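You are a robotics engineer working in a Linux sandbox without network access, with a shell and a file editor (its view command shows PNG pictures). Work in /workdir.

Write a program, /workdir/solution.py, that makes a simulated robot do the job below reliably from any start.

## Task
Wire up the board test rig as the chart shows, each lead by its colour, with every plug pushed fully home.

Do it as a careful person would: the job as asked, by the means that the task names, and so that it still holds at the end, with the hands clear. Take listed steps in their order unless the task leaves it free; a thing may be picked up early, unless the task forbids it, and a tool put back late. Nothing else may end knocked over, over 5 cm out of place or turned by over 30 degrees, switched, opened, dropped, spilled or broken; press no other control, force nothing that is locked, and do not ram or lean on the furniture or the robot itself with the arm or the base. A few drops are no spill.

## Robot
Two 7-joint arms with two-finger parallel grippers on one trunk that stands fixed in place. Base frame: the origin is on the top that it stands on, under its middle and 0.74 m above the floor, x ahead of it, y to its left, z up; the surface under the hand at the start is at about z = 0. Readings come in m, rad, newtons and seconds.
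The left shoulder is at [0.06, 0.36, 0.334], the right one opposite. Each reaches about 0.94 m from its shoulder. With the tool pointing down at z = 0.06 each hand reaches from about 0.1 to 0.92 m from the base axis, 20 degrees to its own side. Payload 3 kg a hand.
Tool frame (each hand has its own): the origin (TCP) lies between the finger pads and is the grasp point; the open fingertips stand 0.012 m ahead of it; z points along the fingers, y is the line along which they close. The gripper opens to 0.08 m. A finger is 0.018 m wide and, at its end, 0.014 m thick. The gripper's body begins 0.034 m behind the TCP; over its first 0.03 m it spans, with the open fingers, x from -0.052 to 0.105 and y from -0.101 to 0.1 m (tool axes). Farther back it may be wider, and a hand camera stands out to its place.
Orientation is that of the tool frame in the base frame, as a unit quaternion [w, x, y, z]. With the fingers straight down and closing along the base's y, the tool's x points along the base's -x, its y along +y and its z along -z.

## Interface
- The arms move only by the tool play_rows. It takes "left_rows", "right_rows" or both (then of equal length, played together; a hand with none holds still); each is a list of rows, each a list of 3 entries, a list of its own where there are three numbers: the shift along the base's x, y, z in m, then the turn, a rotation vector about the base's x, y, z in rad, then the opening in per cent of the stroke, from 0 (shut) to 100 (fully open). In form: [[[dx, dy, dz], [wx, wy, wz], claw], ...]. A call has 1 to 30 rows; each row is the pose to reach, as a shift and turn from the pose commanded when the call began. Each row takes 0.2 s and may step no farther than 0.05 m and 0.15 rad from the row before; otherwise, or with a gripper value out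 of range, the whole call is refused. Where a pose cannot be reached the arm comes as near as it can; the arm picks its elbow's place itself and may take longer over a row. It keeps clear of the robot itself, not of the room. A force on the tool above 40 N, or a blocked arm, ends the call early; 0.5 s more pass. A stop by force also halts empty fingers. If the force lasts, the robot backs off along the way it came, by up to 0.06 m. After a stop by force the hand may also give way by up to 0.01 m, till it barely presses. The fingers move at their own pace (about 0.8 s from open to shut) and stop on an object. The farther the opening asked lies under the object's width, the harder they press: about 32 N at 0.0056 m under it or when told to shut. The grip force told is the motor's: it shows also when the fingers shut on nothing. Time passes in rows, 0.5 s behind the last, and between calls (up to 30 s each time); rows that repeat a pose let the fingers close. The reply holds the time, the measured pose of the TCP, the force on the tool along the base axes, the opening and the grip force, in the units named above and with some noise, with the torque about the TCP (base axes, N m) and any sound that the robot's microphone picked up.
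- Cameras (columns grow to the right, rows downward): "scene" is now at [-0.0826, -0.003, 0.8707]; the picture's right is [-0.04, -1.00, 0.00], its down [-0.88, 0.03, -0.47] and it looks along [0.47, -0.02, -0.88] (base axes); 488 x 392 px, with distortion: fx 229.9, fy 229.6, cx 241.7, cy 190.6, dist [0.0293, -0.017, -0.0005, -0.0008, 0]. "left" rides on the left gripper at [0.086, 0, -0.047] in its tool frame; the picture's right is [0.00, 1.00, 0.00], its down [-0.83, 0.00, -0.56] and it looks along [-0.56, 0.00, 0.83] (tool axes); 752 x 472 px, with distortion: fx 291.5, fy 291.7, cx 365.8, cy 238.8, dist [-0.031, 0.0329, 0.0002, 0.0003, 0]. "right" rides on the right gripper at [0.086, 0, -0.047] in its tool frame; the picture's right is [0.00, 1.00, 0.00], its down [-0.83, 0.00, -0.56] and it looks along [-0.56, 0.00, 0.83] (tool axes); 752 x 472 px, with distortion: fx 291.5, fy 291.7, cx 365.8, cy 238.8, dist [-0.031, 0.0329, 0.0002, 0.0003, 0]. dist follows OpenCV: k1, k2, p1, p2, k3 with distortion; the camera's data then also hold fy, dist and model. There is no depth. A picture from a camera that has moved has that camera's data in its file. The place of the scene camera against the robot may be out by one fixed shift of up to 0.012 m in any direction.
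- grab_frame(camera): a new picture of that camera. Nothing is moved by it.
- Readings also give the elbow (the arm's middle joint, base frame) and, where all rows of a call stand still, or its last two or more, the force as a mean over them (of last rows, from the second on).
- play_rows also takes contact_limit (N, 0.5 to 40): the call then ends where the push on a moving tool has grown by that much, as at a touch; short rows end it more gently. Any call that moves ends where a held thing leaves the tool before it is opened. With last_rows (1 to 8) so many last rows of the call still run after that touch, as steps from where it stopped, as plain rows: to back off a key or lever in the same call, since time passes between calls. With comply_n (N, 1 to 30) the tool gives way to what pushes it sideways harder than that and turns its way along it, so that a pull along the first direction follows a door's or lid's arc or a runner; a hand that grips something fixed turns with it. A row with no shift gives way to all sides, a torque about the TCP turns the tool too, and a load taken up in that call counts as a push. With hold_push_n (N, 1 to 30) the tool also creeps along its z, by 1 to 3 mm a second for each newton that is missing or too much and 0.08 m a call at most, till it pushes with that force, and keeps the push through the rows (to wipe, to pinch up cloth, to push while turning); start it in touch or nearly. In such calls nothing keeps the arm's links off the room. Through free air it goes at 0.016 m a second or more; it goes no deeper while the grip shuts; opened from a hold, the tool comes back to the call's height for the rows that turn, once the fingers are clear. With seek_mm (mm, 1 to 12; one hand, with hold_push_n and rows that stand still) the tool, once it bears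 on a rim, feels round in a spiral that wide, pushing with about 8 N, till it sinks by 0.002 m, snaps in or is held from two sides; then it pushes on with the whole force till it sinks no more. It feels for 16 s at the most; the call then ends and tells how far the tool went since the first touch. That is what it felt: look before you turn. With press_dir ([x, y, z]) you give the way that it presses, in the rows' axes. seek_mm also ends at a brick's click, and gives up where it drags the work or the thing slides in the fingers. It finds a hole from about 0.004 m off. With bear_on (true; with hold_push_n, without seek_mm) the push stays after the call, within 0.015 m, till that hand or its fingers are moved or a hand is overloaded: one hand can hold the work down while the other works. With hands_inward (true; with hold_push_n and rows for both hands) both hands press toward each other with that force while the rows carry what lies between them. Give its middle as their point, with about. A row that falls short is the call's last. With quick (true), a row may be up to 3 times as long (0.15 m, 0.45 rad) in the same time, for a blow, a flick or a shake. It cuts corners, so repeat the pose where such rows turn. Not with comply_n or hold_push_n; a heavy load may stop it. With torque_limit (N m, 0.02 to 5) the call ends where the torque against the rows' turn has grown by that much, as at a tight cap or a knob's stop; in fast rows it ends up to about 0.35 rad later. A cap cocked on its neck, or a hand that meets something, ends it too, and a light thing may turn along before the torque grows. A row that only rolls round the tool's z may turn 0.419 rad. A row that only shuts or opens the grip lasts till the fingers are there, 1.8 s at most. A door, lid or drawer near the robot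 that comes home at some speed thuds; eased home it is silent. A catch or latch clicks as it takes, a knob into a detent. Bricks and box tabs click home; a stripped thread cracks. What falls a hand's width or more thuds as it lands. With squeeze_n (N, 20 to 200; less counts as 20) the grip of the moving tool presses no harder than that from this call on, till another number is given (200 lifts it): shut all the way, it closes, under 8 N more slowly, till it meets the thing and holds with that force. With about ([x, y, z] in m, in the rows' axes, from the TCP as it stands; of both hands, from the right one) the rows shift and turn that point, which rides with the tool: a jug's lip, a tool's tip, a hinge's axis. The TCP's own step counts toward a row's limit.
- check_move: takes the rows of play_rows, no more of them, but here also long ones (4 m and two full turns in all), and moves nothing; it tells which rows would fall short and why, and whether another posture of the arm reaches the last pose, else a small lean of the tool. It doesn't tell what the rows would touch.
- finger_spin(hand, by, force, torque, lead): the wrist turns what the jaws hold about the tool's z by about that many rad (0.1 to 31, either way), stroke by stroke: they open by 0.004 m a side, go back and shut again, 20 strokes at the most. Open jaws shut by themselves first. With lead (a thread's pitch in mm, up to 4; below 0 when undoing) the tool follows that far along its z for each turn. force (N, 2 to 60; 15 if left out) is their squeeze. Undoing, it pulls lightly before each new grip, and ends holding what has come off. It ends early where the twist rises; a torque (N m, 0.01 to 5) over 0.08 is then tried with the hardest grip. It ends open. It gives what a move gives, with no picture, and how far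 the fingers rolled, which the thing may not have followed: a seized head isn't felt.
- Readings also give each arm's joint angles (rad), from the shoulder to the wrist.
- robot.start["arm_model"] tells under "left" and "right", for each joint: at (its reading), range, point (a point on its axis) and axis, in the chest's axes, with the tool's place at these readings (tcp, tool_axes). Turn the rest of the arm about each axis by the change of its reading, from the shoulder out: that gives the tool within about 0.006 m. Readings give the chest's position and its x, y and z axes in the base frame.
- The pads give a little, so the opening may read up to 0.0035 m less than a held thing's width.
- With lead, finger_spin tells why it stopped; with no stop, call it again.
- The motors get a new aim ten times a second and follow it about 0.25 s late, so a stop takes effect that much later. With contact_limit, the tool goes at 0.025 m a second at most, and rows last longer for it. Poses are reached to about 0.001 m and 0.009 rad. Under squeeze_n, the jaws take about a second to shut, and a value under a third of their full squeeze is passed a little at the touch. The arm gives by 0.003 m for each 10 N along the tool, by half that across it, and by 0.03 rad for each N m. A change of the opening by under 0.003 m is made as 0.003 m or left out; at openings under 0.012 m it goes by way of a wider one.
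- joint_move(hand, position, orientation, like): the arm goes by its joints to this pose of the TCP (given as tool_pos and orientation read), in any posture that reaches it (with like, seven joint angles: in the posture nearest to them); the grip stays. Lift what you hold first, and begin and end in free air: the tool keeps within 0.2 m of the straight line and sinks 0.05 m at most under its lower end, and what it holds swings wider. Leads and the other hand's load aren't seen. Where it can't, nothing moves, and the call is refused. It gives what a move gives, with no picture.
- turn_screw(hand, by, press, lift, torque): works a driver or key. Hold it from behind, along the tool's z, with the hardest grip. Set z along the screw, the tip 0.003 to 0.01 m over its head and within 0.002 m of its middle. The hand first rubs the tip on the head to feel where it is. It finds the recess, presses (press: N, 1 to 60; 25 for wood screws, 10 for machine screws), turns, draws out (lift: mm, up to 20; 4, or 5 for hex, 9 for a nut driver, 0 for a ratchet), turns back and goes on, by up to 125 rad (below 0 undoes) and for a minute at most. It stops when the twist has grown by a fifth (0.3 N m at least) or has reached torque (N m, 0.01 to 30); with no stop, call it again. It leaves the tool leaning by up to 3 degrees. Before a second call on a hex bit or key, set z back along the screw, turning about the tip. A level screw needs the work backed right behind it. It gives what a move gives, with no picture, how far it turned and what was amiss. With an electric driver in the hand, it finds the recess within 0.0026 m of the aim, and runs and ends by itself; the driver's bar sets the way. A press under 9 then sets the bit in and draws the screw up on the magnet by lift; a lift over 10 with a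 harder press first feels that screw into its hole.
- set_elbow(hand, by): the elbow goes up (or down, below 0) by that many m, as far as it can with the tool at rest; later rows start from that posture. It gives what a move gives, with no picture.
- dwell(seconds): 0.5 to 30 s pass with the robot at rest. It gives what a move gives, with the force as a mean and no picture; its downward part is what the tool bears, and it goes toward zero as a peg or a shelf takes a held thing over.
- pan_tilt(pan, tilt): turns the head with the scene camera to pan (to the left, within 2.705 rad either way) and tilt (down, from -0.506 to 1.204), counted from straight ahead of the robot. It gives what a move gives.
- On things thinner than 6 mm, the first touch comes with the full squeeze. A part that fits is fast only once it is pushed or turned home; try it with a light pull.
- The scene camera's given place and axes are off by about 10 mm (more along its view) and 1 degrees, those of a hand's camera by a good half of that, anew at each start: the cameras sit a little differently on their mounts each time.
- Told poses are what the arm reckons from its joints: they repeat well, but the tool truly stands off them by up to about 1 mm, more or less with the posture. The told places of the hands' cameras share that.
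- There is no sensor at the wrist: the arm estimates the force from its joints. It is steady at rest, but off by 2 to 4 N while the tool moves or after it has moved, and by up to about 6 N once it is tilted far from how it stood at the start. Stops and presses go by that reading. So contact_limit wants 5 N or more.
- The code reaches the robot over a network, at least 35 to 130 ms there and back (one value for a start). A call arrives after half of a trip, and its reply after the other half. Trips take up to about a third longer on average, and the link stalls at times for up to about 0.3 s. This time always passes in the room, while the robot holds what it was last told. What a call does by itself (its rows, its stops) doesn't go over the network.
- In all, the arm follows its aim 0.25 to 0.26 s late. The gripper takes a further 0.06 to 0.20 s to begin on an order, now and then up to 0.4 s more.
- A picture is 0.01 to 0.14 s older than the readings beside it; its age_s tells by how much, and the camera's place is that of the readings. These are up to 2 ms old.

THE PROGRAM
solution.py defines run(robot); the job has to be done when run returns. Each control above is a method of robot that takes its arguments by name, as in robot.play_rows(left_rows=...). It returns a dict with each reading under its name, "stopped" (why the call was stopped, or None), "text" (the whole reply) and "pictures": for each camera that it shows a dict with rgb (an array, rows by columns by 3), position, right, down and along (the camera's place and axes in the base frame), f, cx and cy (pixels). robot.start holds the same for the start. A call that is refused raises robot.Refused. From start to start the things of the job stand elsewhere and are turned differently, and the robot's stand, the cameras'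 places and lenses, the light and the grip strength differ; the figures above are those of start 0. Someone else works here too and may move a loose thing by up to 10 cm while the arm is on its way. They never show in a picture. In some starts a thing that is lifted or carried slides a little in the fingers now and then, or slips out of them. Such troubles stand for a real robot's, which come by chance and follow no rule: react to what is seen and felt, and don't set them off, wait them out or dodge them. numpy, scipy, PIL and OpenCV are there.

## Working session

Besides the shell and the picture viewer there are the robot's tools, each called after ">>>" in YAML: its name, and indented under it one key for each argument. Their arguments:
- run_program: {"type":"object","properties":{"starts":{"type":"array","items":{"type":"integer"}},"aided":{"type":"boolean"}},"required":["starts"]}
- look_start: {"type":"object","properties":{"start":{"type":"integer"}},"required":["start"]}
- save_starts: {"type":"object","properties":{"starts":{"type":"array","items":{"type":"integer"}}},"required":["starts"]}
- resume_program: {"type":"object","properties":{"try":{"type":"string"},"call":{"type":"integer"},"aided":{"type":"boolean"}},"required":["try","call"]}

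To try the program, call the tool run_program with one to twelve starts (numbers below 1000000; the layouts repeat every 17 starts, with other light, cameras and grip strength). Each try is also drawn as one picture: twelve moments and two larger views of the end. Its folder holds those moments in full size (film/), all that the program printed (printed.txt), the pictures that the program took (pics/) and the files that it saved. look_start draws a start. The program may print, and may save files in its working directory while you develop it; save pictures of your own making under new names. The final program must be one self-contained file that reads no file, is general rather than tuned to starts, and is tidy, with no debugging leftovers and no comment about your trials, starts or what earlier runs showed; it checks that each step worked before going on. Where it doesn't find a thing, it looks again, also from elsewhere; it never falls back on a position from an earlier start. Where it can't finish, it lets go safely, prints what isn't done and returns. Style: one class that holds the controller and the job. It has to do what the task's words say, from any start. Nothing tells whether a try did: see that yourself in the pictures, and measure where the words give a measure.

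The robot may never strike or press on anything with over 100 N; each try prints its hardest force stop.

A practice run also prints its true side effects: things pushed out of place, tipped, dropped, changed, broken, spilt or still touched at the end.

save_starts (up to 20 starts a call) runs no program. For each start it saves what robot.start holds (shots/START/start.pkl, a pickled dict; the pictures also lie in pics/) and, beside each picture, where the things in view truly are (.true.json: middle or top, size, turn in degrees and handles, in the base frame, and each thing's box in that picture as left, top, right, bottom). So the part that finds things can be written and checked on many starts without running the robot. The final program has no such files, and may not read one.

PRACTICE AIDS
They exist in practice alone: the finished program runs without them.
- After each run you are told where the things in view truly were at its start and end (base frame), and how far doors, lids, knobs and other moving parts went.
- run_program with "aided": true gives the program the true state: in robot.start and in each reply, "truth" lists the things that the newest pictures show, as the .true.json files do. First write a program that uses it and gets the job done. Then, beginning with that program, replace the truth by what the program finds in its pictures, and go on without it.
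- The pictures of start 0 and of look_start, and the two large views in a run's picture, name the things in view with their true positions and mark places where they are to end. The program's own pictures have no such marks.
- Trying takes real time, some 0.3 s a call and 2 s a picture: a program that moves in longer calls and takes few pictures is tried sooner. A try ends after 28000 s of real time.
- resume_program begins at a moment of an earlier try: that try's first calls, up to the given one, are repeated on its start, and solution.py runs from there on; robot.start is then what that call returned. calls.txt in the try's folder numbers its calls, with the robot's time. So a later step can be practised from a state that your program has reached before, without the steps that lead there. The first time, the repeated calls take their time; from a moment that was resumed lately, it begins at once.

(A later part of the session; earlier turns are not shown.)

```bash
cd /workdir; wc -l src/*; cat src/a_head.py src/b_geom.py src/c_kin.py src/d_cam.py
```

```text
   56 src/a_head.py
   59 src/b_geom.py
  151 src/c_kin.py
   59 src/d_cam.py
  136 src/e_sock.py
  251 src/f_plug.py
  211 src/g_plan.py
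  513 src/h_job.py
 1436 total
"""Wires up the board test rig: each lead goes, by its colour, to the sockets that the chart shows.

Poses are (position, rotation matrix) pairs in the base frame. The rig's frame has its origin on
the bench under the RAIL socket, x into the instruments and y to the left. A plug's frame has its
origin where the pin leaves the body, and x along the pin.
"""
import itertools
from types import SimpleNamespace

import cv2
import numpy as np
from scipy.optimize import least_squares
from scipy.spatial import cKDTree
from scipy.spatial.transform import Rotation

# The rig: the sockets' places along its front, and each instrument's span and height.
SOCKETS = {
    "supply +": 0.329, "supply EARTH": 0.293, "supply -": 0.257,
    "current meter A": 0.201, "current meter mA": 0.165, "current meter COM": 0.129,
    "jig BAT+": 0.072, "jig BAT-": 0.036, "jig RAIL": 0.0, "jig GND": -0.036, "jig USB": -0.072,
    "voltage meter V": -0.131, "voltage meter COM": -0.167, "flash unit USB": -0.239,
}
SOCKET_HEIGHT = 0.040
INSTRUMENTS = [(0.234, 0.348, 0.110), (0.105, 0.219, 0.100), (-0.094, 0.093, 0.075),
               (-0.190, -0.110, 0.100), (-0.272, -0.205, 0.075)]

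# The plugs by the colour of the lead: their sizes, and the widest gap of fingers that hold one fit for use.
BODY_LENGTH, BOOT_LENGTH, EDGE_RADIUS = 0.028, 0.010, 0.0025
BANANA = SimpleNamespace(half_width=0.006, half_height=0.006, pin=0.014, widest=0.0139)
USB = SimpleNamespace(half_width=0.008, half_height=0.005, pin=0.009, widest=0.0163)
PLUGS = {"black": BANANA, "red": BANANA, "green": BANANA, "yellow": BANANA, "white": USB, "blue": BANANA}

# The robot: the mast of the head, the left hand's waiting place, and the point between the pads
# that a hand's camera faces (tool frame).
MAST = np.zeros(3), np.array([-0.2, 0.0, 0.62])
PARK = np.array([0.60, 0.33, 0.78])
HAND_CORNERS = np.array([[0.1, 0.0, -0.06], [0.0, 0.1, -0.06], [0.0, -0.1, -0.06]])
PAD_FRONT = np.array([0.009, 0.0, 0.001])
HANDS = ("left", "right")
STROKE = 0.08
FINGER_THICKNESS = 0.014
EMPTY_GAP = 0.0005

# The job: how far behind its front a plug is held, and the fingers' heights over the bench when
# they carry a plug, when they pass over the rig, when no plugged lead can reach them any more and
# when a whole lead hangs from them.
GRIP_BACK = 0.021
CARRY_HEIGHT = 0.095
CLEAR_HEIGHT = 0.135
FREE_HEIGHT = 0.25
HANG_HEIGHT = 0.505

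CHART = {"black": ["supply -", "jig BAT-"], "red": ["supply +", "current meter A"],
         "green": ["jig GND", "voltage meter COM"], "yellow": ["current meter COM", "jig BAT+"],
         "white": ["jig USB", "flash unit USB"], "blue": ["jig RAIL", "voltage meter V"]}


# ---------------------------------------------------------------- geometry

def turn(vector):
    return Rotation.from_rotvec(vector).as_matrix()


def turn_between(start, end):
    return Rotation.from_matrix(end @ start.T).as_rotvec()


def heading(yaw, pitch=0.0):
    """A frame whose x axis points along yaw and rises by pitch."""
    return turn([0, 0, yaw]) @ turn([0, -pitch, 0])


def yaw_of(rotation):
    return np.arctan2(rotation[1, 0], rotation[0, 0])


def fingers_down(yaw=0.0, tilt=0.0):
    """The tool's rotation with the camera behind the fingers, which lean forward by tilt."""
    return heading(yaw, tilt) @ np.diag([-1.0, 1.0, -1.0])


def place(pose, points):
    return pose[0] + np.asarray(points, float) @ pose[1].T


def within(pose, points):
    return (np.asarray(points, float) - pose[0]) @ pose[1]


def compose(outer, inner):
    return place(outer, inner[0]), outer[1] @ inner[1]


def invert(pose):
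    return -pose[0] @ pose[1], pose[1].T


def shifted(pose, shift):
    return pose[0] + shift, pose[1]


def segment_distance(points, start, end):
    line = end - start
    share = np.clip((points - start) @ line / (line @ line + 1e-12), 0, 1)
    return np.linalg.norm(points - start - share[..., None] * line, axis=-1)


def box_points(xs, ys, zs, step):
    axes = [np.linspace(low, high, int((high - low) / step) + 2) for low, high in (xs, ys, zs)]
    return np.array(list(itertools.product(*axes)))


def socket_point(rig, name):
    return place(rig, [0, SOCKETS[name], SOCKET_HEIGHT])


# ---------------------------------------------------------------- the arms

def arm_model(told, chest):
    """An arm's joints; the last one's range is cut short, so that each turn of the hand is reached one way only."""
    axes, ranges = np.array(told["axis"]), np.array(told["range"])
    ranges[6] = np.clip(ranges[6], -3.0, 3.0)
    return SimpleNamespace(
        at=np.array(told["at"]), range=ranges, point=np.array(told["point"]) + chest,
        axis=axes / np.linalg.norm(axes, axis=1, keepdims=True),
        tool=(np.array(told["tcp"]) + chest, np.array(told["tool_axes"]).T))


def turns(axis, angles):
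    return turn(np.outer(angles, axis))


def forward(arm, angles):
    """For each row of joint angles: the tool's position and rotation, and the joints' points and axes."""
    rotation, shift = np.tile(np.eye(3), (len(angles), 1, 1)), np.zeros((len(angles), 3))
    points, axes = [], []
    for point, axis, angle in zip(arm.point, arm.axis, (angles - arm.at).T):
        points.append(rotation @ point + shift)
        axes.append(rotation @ axis)
        rotation = rotation @ turns(axis, angle)
        shift = points[-1] - rotation @ point
    return rotation @ arm.tool[0] + shift, rotation @ arm.tool[1], np.stack(points, 1), np.stack(axes, 1)


def angle_about(axis, start, end):
    start, end = (v - np.outer(v @ axis, axis) for v in (np.atleast_2d(start), np.atleast_2d(end)))
    return np.arctan2(np.cross(start, end) @ axis, np.sum(start * end, 1))


def two_turns(a, b, start, end, branch):
    """The angles about a and about b that carry start to end, b turning first; NaN where there are none."""
    cosine, normal = a @ b, np.cross(a, b)
    along_a = (cosine * (start @ b) - end @ a) / (cosine ** 2 - 1)
    along_b = (cosine * (end @ a) - start @ b) / (cosine ** 2 - 1)
    rest = np.sum(start * start, -1) - along_a ** 2 - along_b ** 2 - 2 * along_a * along_b * cosine
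    rest = branch * np.sqrt(np.where(rest >= 0, rest, np.nan) / (normal @ normal))
    between = np.outer(along_a, a) + np.outer(along_b, b) + np.outer(rest, normal)
    return angle_about(a, between, end), angle_about(b, start, between)


def postures(arm, pose, count):
    """Joint angles that reach a pose: every solution for count settings of the last joint."""
    axis, point = arm.axis, arm.point
    whole = compose(pose, invert(arm.tool))
    last = np.linspace(*arm.range[6], count) - arm.at[6]
    wrist_turn = whole[1] @ turns(axis[6], -last)
    shoulder = np.einsum("nji,j->ni", wrist_turn, point[0] - place(whole, point[6])) + point[6] - point[4]
    forearm, upper_arm = point[4] - point[3], point[0] - point[3]
    cosine = ((forearm @ forearm + upper_arm @ upper_arm - np.sum(shoulder ** 2, 1))
              / (2 * np.linalg.norm(forearm) * np.linalg.norm(upper_arm)))
    straight = angle_about(axis[3], forearm, upper_arm)[0]
    elbow = straight - np.arccos(np.clip(cosine, -1, 1)) * np.sign(straight)
    elbow_turn = turns(axis[3], elbow)
    bent = np.einsum("nji,j->ni", elbow_turn, upper_arm) - forearm
    solutions = []
    for wrist_branch, shoulder_branch in itertools.product((1, -1), repeat=2):
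        fifth, sixth = two_turns(axis[4], axis[5], shoulder, bent, wrist_branch)
        real = np.isfinite(fifth) & (np.abs(cosine) < 1)
        fifth, sixth = np.nan_to_num([fifth, sixth])
        upper = wrist_turn @ (elbow_turn @ turns(axis[4], fifth) @ turns(axis[5], sixth)).swapaxes(1, 2)
        first, second = np.nan_to_num(two_turns(axis[0], axis[1], axis[2], upper @ axis[2], shoulder_branch))
        roll = (turns(axis[0], first) @ turns(axis[1], second)).swapaxes(1, 2) @ upper
        third = angle_about(axis[2], axis[3], roll @ axis[3])
        solutions.append(np.c_[first, second, third, elbow, fifth, sixth, last][real] + arm.at)
    middle = arm.range.mean(1)
    angles = (np.vstack(solutions) - middle + np.pi) % (2 * np.pi) - np.pi + middle
    return angles[((angles > arm.range[:, 0]) & (angles < arm.range[:, 1])).all(1)]


def inward(arm):
    """1 or -1: the direction along y in which the other arm stands."""
    return -np.sign(arm.point[0, 1])


def strain(arm, angles):
    """How awkward postures are: near joint limits, a singularity, the mast or the other arm, or elbow out or low."""
    def over(amount):
        return np.maximum(amount, 0) ** 2

    tool, rotation, points, axes = forward(arm, angles)
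    corners = tool[:, None] + HAND_CORNERS @ rotation.swapaxes(1, 2)
    margin = np.minimum(angles - arm.range[:, 0], arm.range[:, 1] - angles)
    jacobian = np.concatenate([np.cross(axes, tool[:, None] - points), 0.3 * axes], 2)
    shoulder, elbow, wrist = arm.point[0], points[:, 3], points[:, 5]
    outward = -inward(arm) * elbow[:, 1]
    other = np.array([shoulder, shoulder + [0.03, 0, 0.33], PARK * [1, -inward(arm), 1] + [-0.15, 0, 0.1]]) * [1, -1, 1]
    return ((20 * over(0.4 - margin) + 200 * over(0.15 - margin)).sum(1)
            + 300 * over(0.1 - np.linalg.svd(jacobian, compute_uv=False)[:, -1])
            + 3000 * over(outward - 0.35) + 100 * over(0.45 - elbow[:, 2]) + 2000 * over(0.03 - outward)
            + 3000 * over(0.19 - segment_distance(elbow, *MAST))
            + sum(3000 * over(0.22 - segment_distance(wrist, *link)) for link in zip(other, other[1:]))
            + sum(5000 * over(0.18 - segment_distance(corners, base * [1, 1, 0], base)).sum(1)
                  for base in (shoulder, other[0]))
            + 5000 * over(0.11 - segment_distance(corners, *MAST)).sum(1)
            + 1000 * over(0.3 - outward) * (tool[:, 2] > PARK[2] - 0.01)
            + 3 * over(np.abs(angles[:, 0] - 1.6) - 0.4) + 100 * over(-angles[:, 1]) + 0.5 * np.maximum(-angles[:, 4], 0))


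def least_strain(arm, pose):
    angles = postures(arm, pose, 60)
    return strain(arm, angles).min() if len(angles) else np.inf


def poses_between(start, goal):
    shift, swing = goal[0] - start[0], turn_between(start[1], goal[1])
    count = int(max(2, np.linalg.norm(shift) / 0.04, np.linalg.norm(swing) / 0.15)) + 1
    return [(start[0] + shift * k / count, turn(swing * k / count) @ start[1]) for k in range(count + 1)]


def plan_path(arm, angles, corners, onward, tolerance):
    """Poses with joint angles that lead along straight lines through corners in easy postures, or None.

    The last posture is one from which the arm can go on smoothly to the pose onward, if there is one.
    """
    poses, ends = corners[:1], []
    for start, goal in zip(corners, corners[1:]):
        poses += poses_between(start, goal)[1:]
        ends.append(len(poses) - 1)
    poses += poses_between(corners[-1], onward)[1:] if onward else []
    choices, links, totals = [angles[None]], [], np.zeros(1)
    for k in range(1, len(poses)):
        options = postures(arm, poses[k], 240)
        if not len(options):
            return None
        change = np.sum((options[:, None] - choices[-1]) ** 2, 2)
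        sums = totals + (0.5 * change + 0.3 * change ** 2) * (20 if k > ends[-1] or len(ends) > 1 else 1)
        totals = sums.min(1) + strain(arm, options) * (2 if k in (ends[-1], len(poses) - 1) else 0.3)
        choices.append(options)
        links.append(sums.argmin(1))
    index, path = totals.argmin(), [angles] * len(poses)
    for k in range(len(poses) - 1, 0, -1):
        path[k], index = choices[k][index], links[k - 1][index]

    def keeps_to_line(i, j):
        shares = np.linspace(0, 1, 9)[:, None]
        positions, rotations, _, _ = forward(arm, path[i] + shares * (path[j] - path[i]))
        wanted = turn(shares * turn_between(poses[i][1], poses[j][1])) @ poses[i][1]
        astray = Rotation.from_matrix(rotations @ wanted.swapaxes(1, 2)).magnitude().max()
        return max(segment_distance(positions, poses[i][0], poses[j][0]).max(), astray / 10) < tolerance

    stops = [0]
    for end in ends:
        while stops[-1] < end:
            i = stops[-1]
            stops.append(next((j for j in range(end, i + 1, -1) if keeps_to_line(i, j)), i + 1))
    return [(poses[k], path[k]) for k in stops[1:]]

# ---------------------------------------------------------------- cameras

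def told_pose(picture):
    axes = np.array([picture["right"], picture["down"], picture["along"]], float).T
    return np.array(picture["position"], float), Rotation.from_matrix(axes).as_matrix()


def make_view(picture, nominal=(np.zeros(3), np.eye(3)), error=np.zeros(6)):
    """A picture with the poses of its camera and of the tool that carries it at nominal, off by error."""
    told = told_pose(picture)
    lens = np.array([[picture["f"], 0, picture["cx"]], [0, picture["fy"], picture["cy"]], [0, 0, 1]])
    return SimpleNamespace(rgb=picture["rgb"], lens=lens, dist=np.array(picture["dist"], float),
                           pose=compose(told, (error[:3], turn(error[3:]))), tool=compose(told, invert(nominal)))


def project(view, points):
    local = within(view.pose, points)
    x, y = np.moveaxis(np.clip(local[..., :2] / np.maximum(local[..., 2:], 1e-4), -3, 3), -1, 0)
    k1, k2, p1, p2, k3 = view.dist
    r2 = np.minimum(x * x + y * y, 3.0)
    gain = 1 + r2 * (k1 + r2 * (k2 + r2 * k3))
    u = x * gain + 2 * p1 * x * y + p2 * (r2 + 2 * x * x)
    v = y * gain + 2 * p2 * x * y + p1 * (r2 + 2 * y * y)
    return np.stack([u, v], -1) * np.diag(view.lens)[:2] + view.lens[:2, 2]


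def in_picture(view, pixels, margin=2):
    return ((pixels > margin) & (pixels < np.array(view.rgb.shape[1::-1]) - 1 - margin)).all(-1)


def sample(image, pixels, how=cv2.INTER_LINEAR):
    return cv2.remap(image, pixels.astype(np.float32), None, how, borderMode=cv2.BORDER_REPLICATE)


def plane_grid(corner, across, down, width, height):
    return corner + np.arange(width)[None, :, None] * across + np.arange(height)[:, None, None] * down


def colour_share(rgb, grey, colour, shades=False):
    """From 0 to 1, how much each pixel has a lead's colour; grey is the bench's colour in that light.

    With shades, black and white get a longer scale, on which a plug's edge shows against its shadow.
    """
    r, g, b = np.moveaxis(np.log((rgb + 4.0) / (grey + 4.0)), -1, 0)
    if colour == "black":
        score, scale = -np.maximum(np.maximum(r, g), b), (0.2, 1.2) if shades else (0.4, 0.8)
    elif colour == "white":
        score, scale = np.minimum(np.minimum(r, g), b), (-0.3, 0.4) if shades else (0.05, 0.35)
    elif colour == "yellow":
        score, scale = np.minimum(r, g) - b, (0.35, 0.95)
    elif colour == "red":
        score, scale = r - np.maximum(g, b), (0.3, 0.9)
    elif colour == "green":
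        score, scale = g - np.maximum(r, b), (0.12, 0.42)
    else:
        score, scale = b - np.maximum(r, g), (0.18, 0.56)
    return np.interp(score, scale, (0, 1)).astype(np.float32)
```

```bash
cd /workdir; cat src/e_sock.py src/f_plug.py
```

```text
# ---------------------------------------------------------------- seeing the rig

def spot_rig(view):
    """The rig's rough pose from the tops of the yellow and the blue meter in a view from above, or None."""
    grid = plane_grid(np.array([0.72, 0.6, 0.1]), np.array([0, -0.004, 0]), np.array([-0.004, 0, 0]), 300, 95)
    rgb = sample(view.rgb, project(view, grid)) + 4.0
    rgb /= np.median(rgb.reshape(-1, 3), axis=0)
    r, g, b = np.moveaxis(rgb / rgb.sum(2, keepdims=True), -1, 0)
    middles = []
    for mask in (np.minimum(r, g) - b > 0.18, b - r > 0.2):
        mask = cv2.morphologyEx(mask.astype(np.uint8), cv2.MORPH_OPEN, np.ones((7, 7), np.uint8))
        count, labels, stats, _ = cv2.connectedComponentsWithStats(mask)
        if count < 2:
            return None
        middles.append(grid[labels == 1 + stats[1:, cv2.CC_STAT_AREA].argmax()].mean(0))
    if not 0.22 < middles[0][1] - middles[1][1] < 0.40:
        return None
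    return np.mean(middles, 0) - [0.058, 0.02, 0.1], np.eye(3)


def socket_likeness(image, pixel_size, blur, usb=False):
    """For each place in a square-on image, the share of its contrast that a socket's ring and hole explain."""
    size = 2 * round(0.0115 / pixel_size) + 1
    x, y = np.meshgrid(*[(np.arange(4 * size) - (4 * size - 1) / 2) * pixel_size / 4] * 2)
    radius = np.hypot(x, y)
    hole = np.maximum(np.abs(x) - 0.0073, np.abs(y) - 0.0036) if usb else radius - 0.003

    def shrunk(layer):
        layer = cv2.GaussianBlur(layer.astype(np.float32), (0, 0), 4 * blur / pixel_size,
                                 borderType=cv2.BORDER_REPLICATE)
        return cv2.resize(layer, (size, size), interpolation=cv2.INTER_AREA)

    window = (shrunk(radius) < 0.0115).astype(np.float32)
    layers = (np.ones_like(x), x, y, radius < 0.009, np.abs(hole) < 0.0003, hole < 0)
    basis = np.linalg.qr(np.stack([(shrunk(layer) * window).ravel() for layer in layers], 1))[0]
    basis = np.ascontiguousarray(basis.T.reshape(-1, size, size), np.float32)
    explained, contrast = 0, 6 * window.sum()
    for channel in cv2.split(image.astype(np.float32) - 80):
        parts = [cv2.matchTemplate(channel, pattern, cv2.TM_CCORR) ** 2 for pattern in basis]
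        contrast = contrast + cv2.matchTemplate(channel ** 2, window, cv2.TM_CCORR) - sum(parts[:3])
        explained = explained + sum(parts[3:])
    return explained / contrast


def find_socket(view, rig, name, reach):
    """Where a free socket shows on the rig's front, within reach of where it should be, or None."""
    point, pixel_size = socket_point(rig, name), 0.0004
    if not in_picture(view, project(view, point), 25):
        return None
    steps = int(reach / pixel_size)
    half = steps + round(0.0115 / pixel_size)
    across, down = -pixel_size * rig[1][:, 1], -pixel_size * rig[1][:, 2]
    grid = plane_grid(point - half * (across + down), across, down, 2 * half + 1, 2 * half + 1)
    blur = 0.75 * np.linalg.norm(point - view.pose[0]) / view.lens[0, 0]
    likeness = socket_likeness(sample(view.rgb, project(view, grid), cv2.INTER_CUBIC), pixel_size, blur, "USB" in name)
    row, column = np.unravel_index(likeness.argmax(), likeness.shape)
    if likeness[row, column] < (0.55 if "USB" in name else 0.8) or max(abs(row - steps), abs(column - steps)) == steps:
        return None

    def peak(before, at, after):
        return 0.5 * (before - after) / (before - 2 * at + after - 1e-12)

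    return (point + (column - steps + peak(*likeness[row, column - 1:column + 2])) * across
            + (row - steps + peak(*likeness[row - 1:row + 2, column])) * down)


def match_sockets(view, guess):
    """The rig's pose near a guess, from the row of sockets in one picture, or None."""
    grid = plane_grid(guess[0] + [0, 0.42, 0.088], np.array([0, -0.001, 0]), np.array([0, 0, -0.001]), 760, 90)
    likeness = socket_likeness(sample(view.rgb, project(view, grid), cv2.INTER_CUBIC), 0.001, 0.001)
    rows, columns = np.nonzero((likeness == cv2.dilate(likeness, np.ones((15, 15)))) & (likeness > 0.6))
    border = (len(grid) - len(likeness)) // 2
    rays = grid[rows + border, columns + border] - view.pose[0]
    slides = np.arange(-0.07, 0.07, 0.001)
    places = slides[:, None, None] + np.array(list(SOCKETS.values()))
    most, best = 4.5, None
    for yaw, depth in itertools.product(np.arange(-0.12, 0.121, 0.01), np.arange(-0.06, 0.061, 0.002)):
        rig = guess[0] + [depth, 0, 0], heading(yaw)
        camera, local = within(rig, view.pose[0]), rays @ rig[1]
        hits = camera - local * camera[0] / local[:, :1]
        misses = np.abs(hits[:, 1, None] - places).min(2)
        counts = np.exp(-(misses / 0.003) ** 2) @ (np.abs(hits[:, 2] - SOCKET_HEIGHT) < 0.02)
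        if counts.max() > most:
            most, best = counts.max(), (place(rig, [0, slides[counts.argmax()], 0]), rig[1])
    return best


def between_fingers(view):
    """The pixel midway between the shut fingers, from the edges between their dark pads and the metal."""
    grid = plane_grid(PAD_FRONT - [0, 0.02, 0.004], np.array([0, 1e-4, 0]), np.array([0, 0, 5e-4]), 401, 17)
    slope = np.gradient(np.log(sample(view.rgb, project(view, place(view.tool, grid)), cv2.INTER_CUBIC).mean((0, 2)) + 4))
    slope = cv2.GaussianBlur(slope[None], (0, 0), 2)[0]
    middles, halves = np.meshgrid(np.arange(150, 251), np.arange(68, 100))
    best = (np.maximum(slope[middles + halves], 0) * np.maximum(-slope[middles - halves], 0)).argmax()
    return project(view, place(view.tool, grid[8, middles.flat[best]]))


def adjust(pictures, nominal, rig):
    """The rig's pose and the camera's error on its mount, from several pictures of the sockets, or None."""
    def unpack(values):
        return (np.r_[values[:2], 0], heading(values[2])), [make_view(p, nominal, values[3:]) for p in pictures]

    values = np.r_[rig[0][:2], yaw_of(rig[1]), np.zeros(6)]
    for reach in (0.012, 0.006, 0.004):
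        rig, views = unpack(values)
        found = [(k, name, find_socket(view, rig, name, reach)) for k, view in enumerate(views) for name in SOCKETS]
        found = [(k, name, project(views[k], point)) for k, name, point in found if point is not None]
        if len({k for k, _, _ in found}) < 2 or len(found) < 8:
            return None
        middle = between_fingers(views[0])

        def residuals(trial):
            trial_rig, trial_views = unpack(trial)
            errors = [project(trial_views[k], socket_point(trial_rig, name)) - pixel for k, name, pixel in found]
            fingers = project(trial_views[0], place(trial_views[0].tool, PAD_FRONT))[0] - middle[0]
            return np.r_[np.ravel(errors), trial[3:6] / 0.02, [fingers] * (30 if reach < 0.005 else 0)]

        result = least_squares(residuals, values, loss="soft_l1", x_scale=0.01)
        values = result.x
    if len(found) < 20 or np.median(np.abs(result.fun)) > 0.6:
        return None
    return unpack(values)[0], values[3:]


def socket_offset(view, rig, name, plugged):
    """How far a socket shows from where it should be, judged by itself and its neighbours, or None."""
    offsets, weights = [], []
    for other in SOCKETS:
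        distance = abs(SOCKETS[other] - SOCKETS[name])
        point = find_socket(view, rig, other, 0.004) if distance < 0.08 and other not in plugged else None
        if point is not None:
            offsets.append(point - socket_point(rig, other))
            weights.append(1 / (0.02 + distance) ** 2)
    return np.average(offsets, 0, weights) if offsets else None


# ---------------------------------------------------------------- seeing the plugs

def body_points(shape):
    """Points on a plug's body, a box with rounded edges, in the plug's frame."""
    normals = box_points((-1, 1), (-1, 1), (-1, 1), 0.9)
    normals /= np.linalg.norm(normals, axis=1, keepdims=True)
    normals = np.vstack([normals, np.eye(3), -np.eye(3)])
    corners = box_points((EDGE_RADIUS - BODY_LENGTH, -EDGE_RADIUS),
                         np.array([-1, 1]) * (shape.half_width - EDGE_RADIUS),
                         np.array([-1, 1]) * (shape.half_height - EDGE_RADIUS), 1.0)
    return (corners[:, None] + EDGE_RADIUS * normals).reshape(-1, 3)


def outline(view, pose, shape, count=72):
    """Points of the body's outline (plug's frame) with their outward normals in the picture."""
    points = body_points(shape)
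    pixels = project(view, place(pose, points))
    hull = cv2.convexHull(pixels.astype(np.float32), returnPoints=False)[:, 0]
    hull = np.r_[hull, hull[0]]
    way = np.r_[0, np.cumsum(np.linalg.norm(np.diff(pixels[hull], axis=0), axis=1))]
    stops = np.linspace(0, way[-1], count, endpoint=False)
    points = np.column_stack([np.interp(stops, way, axis) for axis in points[hull].T])
    pixels = project(view, place(pose, points))
    normals = (np.roll(pixels, -1, 0) - np.roll(pixels, 1, 0))[:, ::-1] * [1, -1]
    normals /= np.linalg.norm(normals, axis=1, keepdims=True) + 1e-9
    boot = place(pose, [[-BODY_LENGTH, 0, 0], [-BODY_LENGTH - BOOT_LENGTH - 0.006, 0, -0.001]])
    boot_radius = 0.0038 * view.lens[0, 0] / max(within(view.pose, boot[0])[2], 0.02)
    free = (segment_distance(pixels, *project(view, boot)) > boot_radius) & in_picture(view, pixels)
    return points[free], normals[free]


def edge_drops(share, pixels, normals, span):
    """How steeply the share falls outward at offsets of up to span pixels from each outline point."""
    offsets = np.arange(-span - 1, span + 1.01, 0.25)
    profiles = sample(share, pixels[:, None] + offsets[:, None] * normals[:, None])
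    return offsets[4:-4], profiles[:, :-8] - profiles[:, 8:]


def fit_plug(view, grey, colour, pose, spread, reach):
    """Moves a plug's pose till its outline lies on the edges in a picture.

    spread is how far the pose may be off along and about the plug's axes, and reach how many
    pixels off the plug is looked for. Gives the pose and which points of the outline fit.
    """
    def moved(step):
        pivot = np.array([-BODY_LENGTH / 2, 0, 0])
        rotation = turn(step[3:] * spread[3:])
        return compose(pose, (pivot + step[:3] * spread[:3] - rotation @ pivot, rotation))

    share = colour_share(view.rgb, grey, colour, shades=True)
    step, spread = np.zeros(6), np.asarray(spread, float)
    for span in (None, 3.0, 2.0, 1.5):
        points, normals = outline(view, moved(step), PLUGS[colour])
        if len(points) < 10:
            return pose, np.zeros(1, bool)
        pixels, rows = project(view, place(moved(step), points)), np.arange(len(points))
        offsets, drops = edge_drops(share, pixels, normals, span or reach)
        if span is None:
            shifts = box_points((-reach, reach), (-reach, reach), (0, 0), 0.5)[::2, :2]
            shifts = shifts[np.linalg.norm(shifts, axis=1) < reach]
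            columns = np.round(4 * (shifts @ normals.T + reach)).astype(int)
            support = np.sqrt(np.maximum(drops - 0.04, 0))[rows, columns].sum(1)
            edges, found = pixels + shifts[support.argmax()], rows >= 0
        else:
            best = np.argmax(drops * np.exp(-0.5 * (offsets / span) ** 2), axis=1)
            weights = np.maximum(drops, 0) ** 2 * (np.abs(offsets - offsets[best, None]) < 1.3) + 1e-9
            edges = pixels + normals * (weights @ offsets / weights.sum(1))[:, None]
            found = drops[rows, best] > 0.17

        def misfit(trial):
            return np.sum((project(view, place(moved(trial), points)) - edges) * normals, axis=1)

        def residuals(trial):
            error = misfit(trial)[found] / ((span or reach) / 2.5)
            return np.r_[np.sign(error) * np.sqrt(np.log1p(error ** 2)), trial]

        step = least_squares(residuals, step, max_nfev=8).x
    return moved(step), found & (np.abs(misfit(step)) < 1.0)


def bench_map(view, rig, plugged):
    """The bench round the camera as seen from above, 1 mm to a pixel, with the part that is in sight."""
    camera = within(rig, view.pose[0])
    reach = min(1.1 * camera[2], 0.34)
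    depth = np.clip(0.16 - camera[0], 0.2, rig[0][0] - 0.13)
    grid = plane_grid(place(rig, [-0.003, camera[1] + reach, 0.007]), -0.001 * rig[1][:, 1],
                      -0.001 * rig[1][:, 0], int(2000 * reach), int(1000 * depth))
    pixels = project(view, grid)
    hidden = np.zeros(view.rgb.shape[:2], np.uint8)
    for name in plugged:
        block = box_points((-0.036, 0), (-0.009, 0.009), (-0.008, 0.008), 1.0)
        block = project(view, place((socket_point(rig, name), rig[1]), block))
        cv2.fillConvexPoly(hidden, cv2.convexHull(block.astype(np.int32)), 1)
    under_fingers = pixels[..., 1] < view.lens[1, 2] + 0.34 * view.lens[1, 1]
    shown = in_picture(view, pixels) & under_fingers
    seen = shown & (sample(hidden, pixels, cv2.INTER_NEAREST) == 0)
    shown[-1] = shown[:, 0] = shown[:, -1] = False
    rgb = sample(view.rgb, pixels)
    tint = np.median(rgb[seen], axis=0) if seen.any() else np.ones(3)
    light = np.where(seen, rgb.mean(2), tint.mean()).astype(np.uint8)
    grey = cv2.medianBlur(light, 61)[..., None] * tint / max(tint.mean(), 1)
    inner = cv2.erode(shown.astype(np.uint8), np.ones((45, 45), np.uint8))
    return SimpleNamespace(view=view, grid=grid, rgb=rgb, seen=seen, inner=inner, grey=grey, tint=tint)


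def on_map(bench, point):
    """Whether a plug at a point would show on a bench map."""
    corner = bench.grid[0, 0]
    row, column = (round((point - corner) @ (step - corner) / 1e-6) for step in (bench.grid[1, 0], bench.grid[0, 1]))
    return row < bench.inner.shape[0] and 0 <= column < bench.inner.shape[1] and bench.inner[max(row, 0), column]


def plug_pattern(shape, yaw):
    """Weights that answer with 1 to a plug on the bench map, with its body's middle in the centre."""
    down, across = np.mgrid[-34:35, -34:35] * 0.001
    ahead = -down * np.cos(yaw) - across * np.sin(yaw)
    side = np.abs(down * np.sin(yaw) - across * np.cos(yaw))
    body = (np.abs(ahead) < 0.012) & (side < shape.half_width)
    flanks = body & (side > 0.003)
    tail = (ahead < -0.016) & (ahead > -0.032) & (side < 0.002)
    around = ((np.abs(ahead + 0.004) < 0.018) & (np.abs(side - shape.half_width - 0.008) < 0.002)
              | (np.abs(ahead - 0.023) < 0.003) & (side < shape.half_width))
    parts = ((body, 0.3), (flanks, 0.5), (tail, 0.2), (around, -0.8))
    return sum(weight * part / part.sum() for part, weight in parts).astype(np.float32)


def grey_near(bench, point):
    nearest = np.linalg.norm(bench.grid[::4, ::4] - point, axis=-1).argmin()
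    return bench.grey[::4, ::4].reshape(-1, 3)[nearest]


def find_plugs(bench, rig, colour):
    """The loose plugs of one colour in a view from above, the clearest first."""
    shape = PLUGS[colour]
    share = colour_share(bench.rgb, bench.grey, colour) * bench.seen
    yaws = np.arange(36) * np.pi / 18
    answers = np.array([cv2.filter2D(share, -1, plug_pattern(shape, yaw), borderType=cv2.BORDER_CONSTANT)
                        for yaw in yaws])
    best, plugs = answers.max(0) * bench.inner, []
    for _ in range(5):
        row, column = np.unravel_index(best.argmax(), best.shape)
        score = best[row, column]
        if score < 0.45:
            break
        cv2.circle(best, (int(column), int(row)), 11, 0, -1)
        middle = np.r_[bench.grid[row, column, :2], shape.half_height]
        rotation = rig[1] @ heading(yaws[answers[:, row, column].argmax()])
        pose, fits = fit_plug(bench.view, grey_near(bench, middle), colour,
                              (middle + rotation[:, 0] * BODY_LENGTH / 2, rotation),
                              [0.004, 0.004, 0.001, 0.02, 0.02, 0.2], 5.0)
        middle = place(pose, [-BODY_LENGTH / 2, 0, 0])
        if fits.sum() > 0.5 * max(len(fits), 50) and all(
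                np.linalg.norm(middle - other.middle) > 0.011 for other in plugs):
            plugs.append(SimpleNamespace(colour=colour, shape=shape, pose=pose, middle=middle,
                                         clarity=score + fits.mean()))
    return sorted(plugs, key=lambda plug: -plug.clarity)


def plug_at_socket(bench, socket, colour):
    """The plug of this colour that sticks in a socket, wholly or in part, in a view from above, or None."""
    shape, fitted = PLUGS[colour], []
    for out in (0.0, 0.006, 0.012):
        start = shifted(socket, -out * socket[1][:, 0])
        pose, fits = fit_plug(bench.view, grey_near(bench, start[0] - [0.03, 0, 0]), colour, start,
                              [0.003, 0.001, 0.0005, 0.02, 0.02, 0.05], 4.0)
        if fits.sum() > 0.4 * max(len(fits), 50) and -shape.pin < within(socket, pose[0])[0] < 0.002:
            fitted.append(SimpleNamespace(colour=colour, shape=shape, pose=pose, clarity=fits.mean(),
                                          middle=place(pose, [-BODY_LENGTH / 2, 0, 0])))
    return max(fitted, key=lambda plug: plug.clarity, default=None)


def lead_masks(bench):
    """Where each lead shows on the bench map; dark patches that only line another lead are its shadow."""
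    masks = {}
    for colour in PLUGS:
        grey = cv2.dilate(bench.grey, np.ones((21, 21))) if colour == "white" else bench.grey
        mask = (colour_share(bench.rgb, grey, colour) > {"black": 0.55, "white": 0.4}.get(colour, 0.9)) & bench.seen
        masks[colour] = cv2.morphologyEx(mask.astype(np.uint8), cv2.MORPH_OPEN, np.ones((2, 2)))
    others = cv2.dilate(sum(masks.values()) - masks["black"], np.ones((13, 13)))
    count, labels = cv2.connectedComponents(masks["black"])
    masks["black"] *= np.bincount(labels[others == 0], minlength=count)[labels] > 20
    return masks


def map_leads(bench, rig, plugged):
    """For each colour, the points of the bench map that its lead covers and which of them are as wide as a plug.

    A lead that is plugged in hangs above the bench near the rig, so its points are also given at that height.
    """
    camera, leads = bench.view.pose[0], {}
    for colour, mask in lead_masks(bench).items():
        wide = cv2.morphologyEx(mask, cv2.MORPH_OPEN, cv2.getStructuringElement(cv2.MORPH_ELLIPSE, (9, 9))) > 0
        points = raised = bench.grid[mask > 0]
        hangs = colour in plugged.values()
        for _ in range(2 * hangs):
            height = np.interp(-within(rig, raised)[:, 0], (0.045, 0.16), (SOCKET_HEIGHT, 0.007))
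            raised = camera + (points - camera) * ((camera[2] - height) / (camera[2] - points[:, 2]))[:, None]
        done = list(plugged.values()).count(colour) == 2
        leads[colour] = SimpleNamespace(points=points, raised=raised, wide=wide[mask > 0] & (not done), hangs=hangs)
    return leads


def crossing_leads(leads, colour):
    """The colours of the leads that touch or cross a lead on the bench map."""
    tree = cKDTree(leads[colour].points)
    return [other for other, lead in leads.items() if other != colour
            and np.isfinite(tree.query(lead.points, distance_upper_bound=0.0025)[0]).sum() > 5]


def follow_cable(plug, points):
    """Frames 1 cm apart along a plug's axis and on along its cable, each facing the way to the plug's pin."""
    frames = [(place(plug.pose, [-back, 0, 0]), heading(yaw_of(plug.pose[1]))) for back in (0.014, 0.024, 0.034)]
    hidden = 0
    while len(frames) < 14 and hidden < 2:
        x, y, _ = within(frames[-1], points).T
        ahead = (np.abs(np.hypot(x, y) - 0.01) < 0.002) & (np.abs(y) < -0.7 * x)
        hidden = 0 if ahead.sum() > 4 else hidden + 1
        rotation = frames[-1][1] @ heading(0 if hidden else np.median(np.arctan(y[ahead] / x[ahead])))
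        frames.append((frames[-1][0] - 0.01 * rotation[:, 0], rotation))
    return frames[:len(frames) - hidden]


def survey_plug(plug, leads):
    """Notes a plug's cable and what is in the fingers' way near it: other plugs, lying and hanging cables."""
    shape, plug.cable, plug.crowding = plug.shape, follow_cable(plug, leads[plug.colour].points), {}
    bodies, lying, hanging = [], [], []
    for colour, lead in leads.items():
        x, y, _ = within(plug.pose, lead.points).T
        beside = (x > -BODY_LENGTH - BOOT_LENGTH) & (x < 0.003) & (np.abs(y) < shape.half_width + 0.003)
        own = (x > -0.002) & (x < shape.pin + 0.003) & (np.abs(y) < shape.half_width) & (colour in ("white", "black"))
        if colour == "black":
            own |= beside & (np.abs(y) > shape.half_width - 0.001)
        if colour == plug.colour:
            own |= beside
            for (start, _), (end, _) in zip(plug.cable, plug.cable[1:]):
                own |= segment_distance(lead.points[:, :2], start[:2], end[:2]) < 0.005
        on_top = np.sum(beside & ~own & (np.abs(y) < 0.004)) > 15
        bodies.append(lead.points[~own & lead.wide])
        lying.append(lead.raised[~own & (lead.raised[:, 2] < 0.022)])
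        hanging.append(lead.raised[~own & (lead.hangs or on_top)])
        near = ~own & (np.abs(x + GRIP_BACK) < 0.016) & (np.abs(y) < 0.026)
        plug.crowding[colour] = min(near.sum() / 100, 0.6) + min(np.sum(near & lead.wide) / 30, 1.5) + on_top
    plug.bodies, plug.lying, plug.hanging = np.vstack(bodies), np.vstack(lying), np.vstack(hanging)


def area_within(points, frame, xs, half_width):
    """How many square millimetres the points of a bench map cover in a strip along a frame's x axis."""
    x, y, _ = within(frame, points).T
    return int(np.sum((x > xs[0]) & (x < xs[1]) & (np.abs(y) < half_width)))
```

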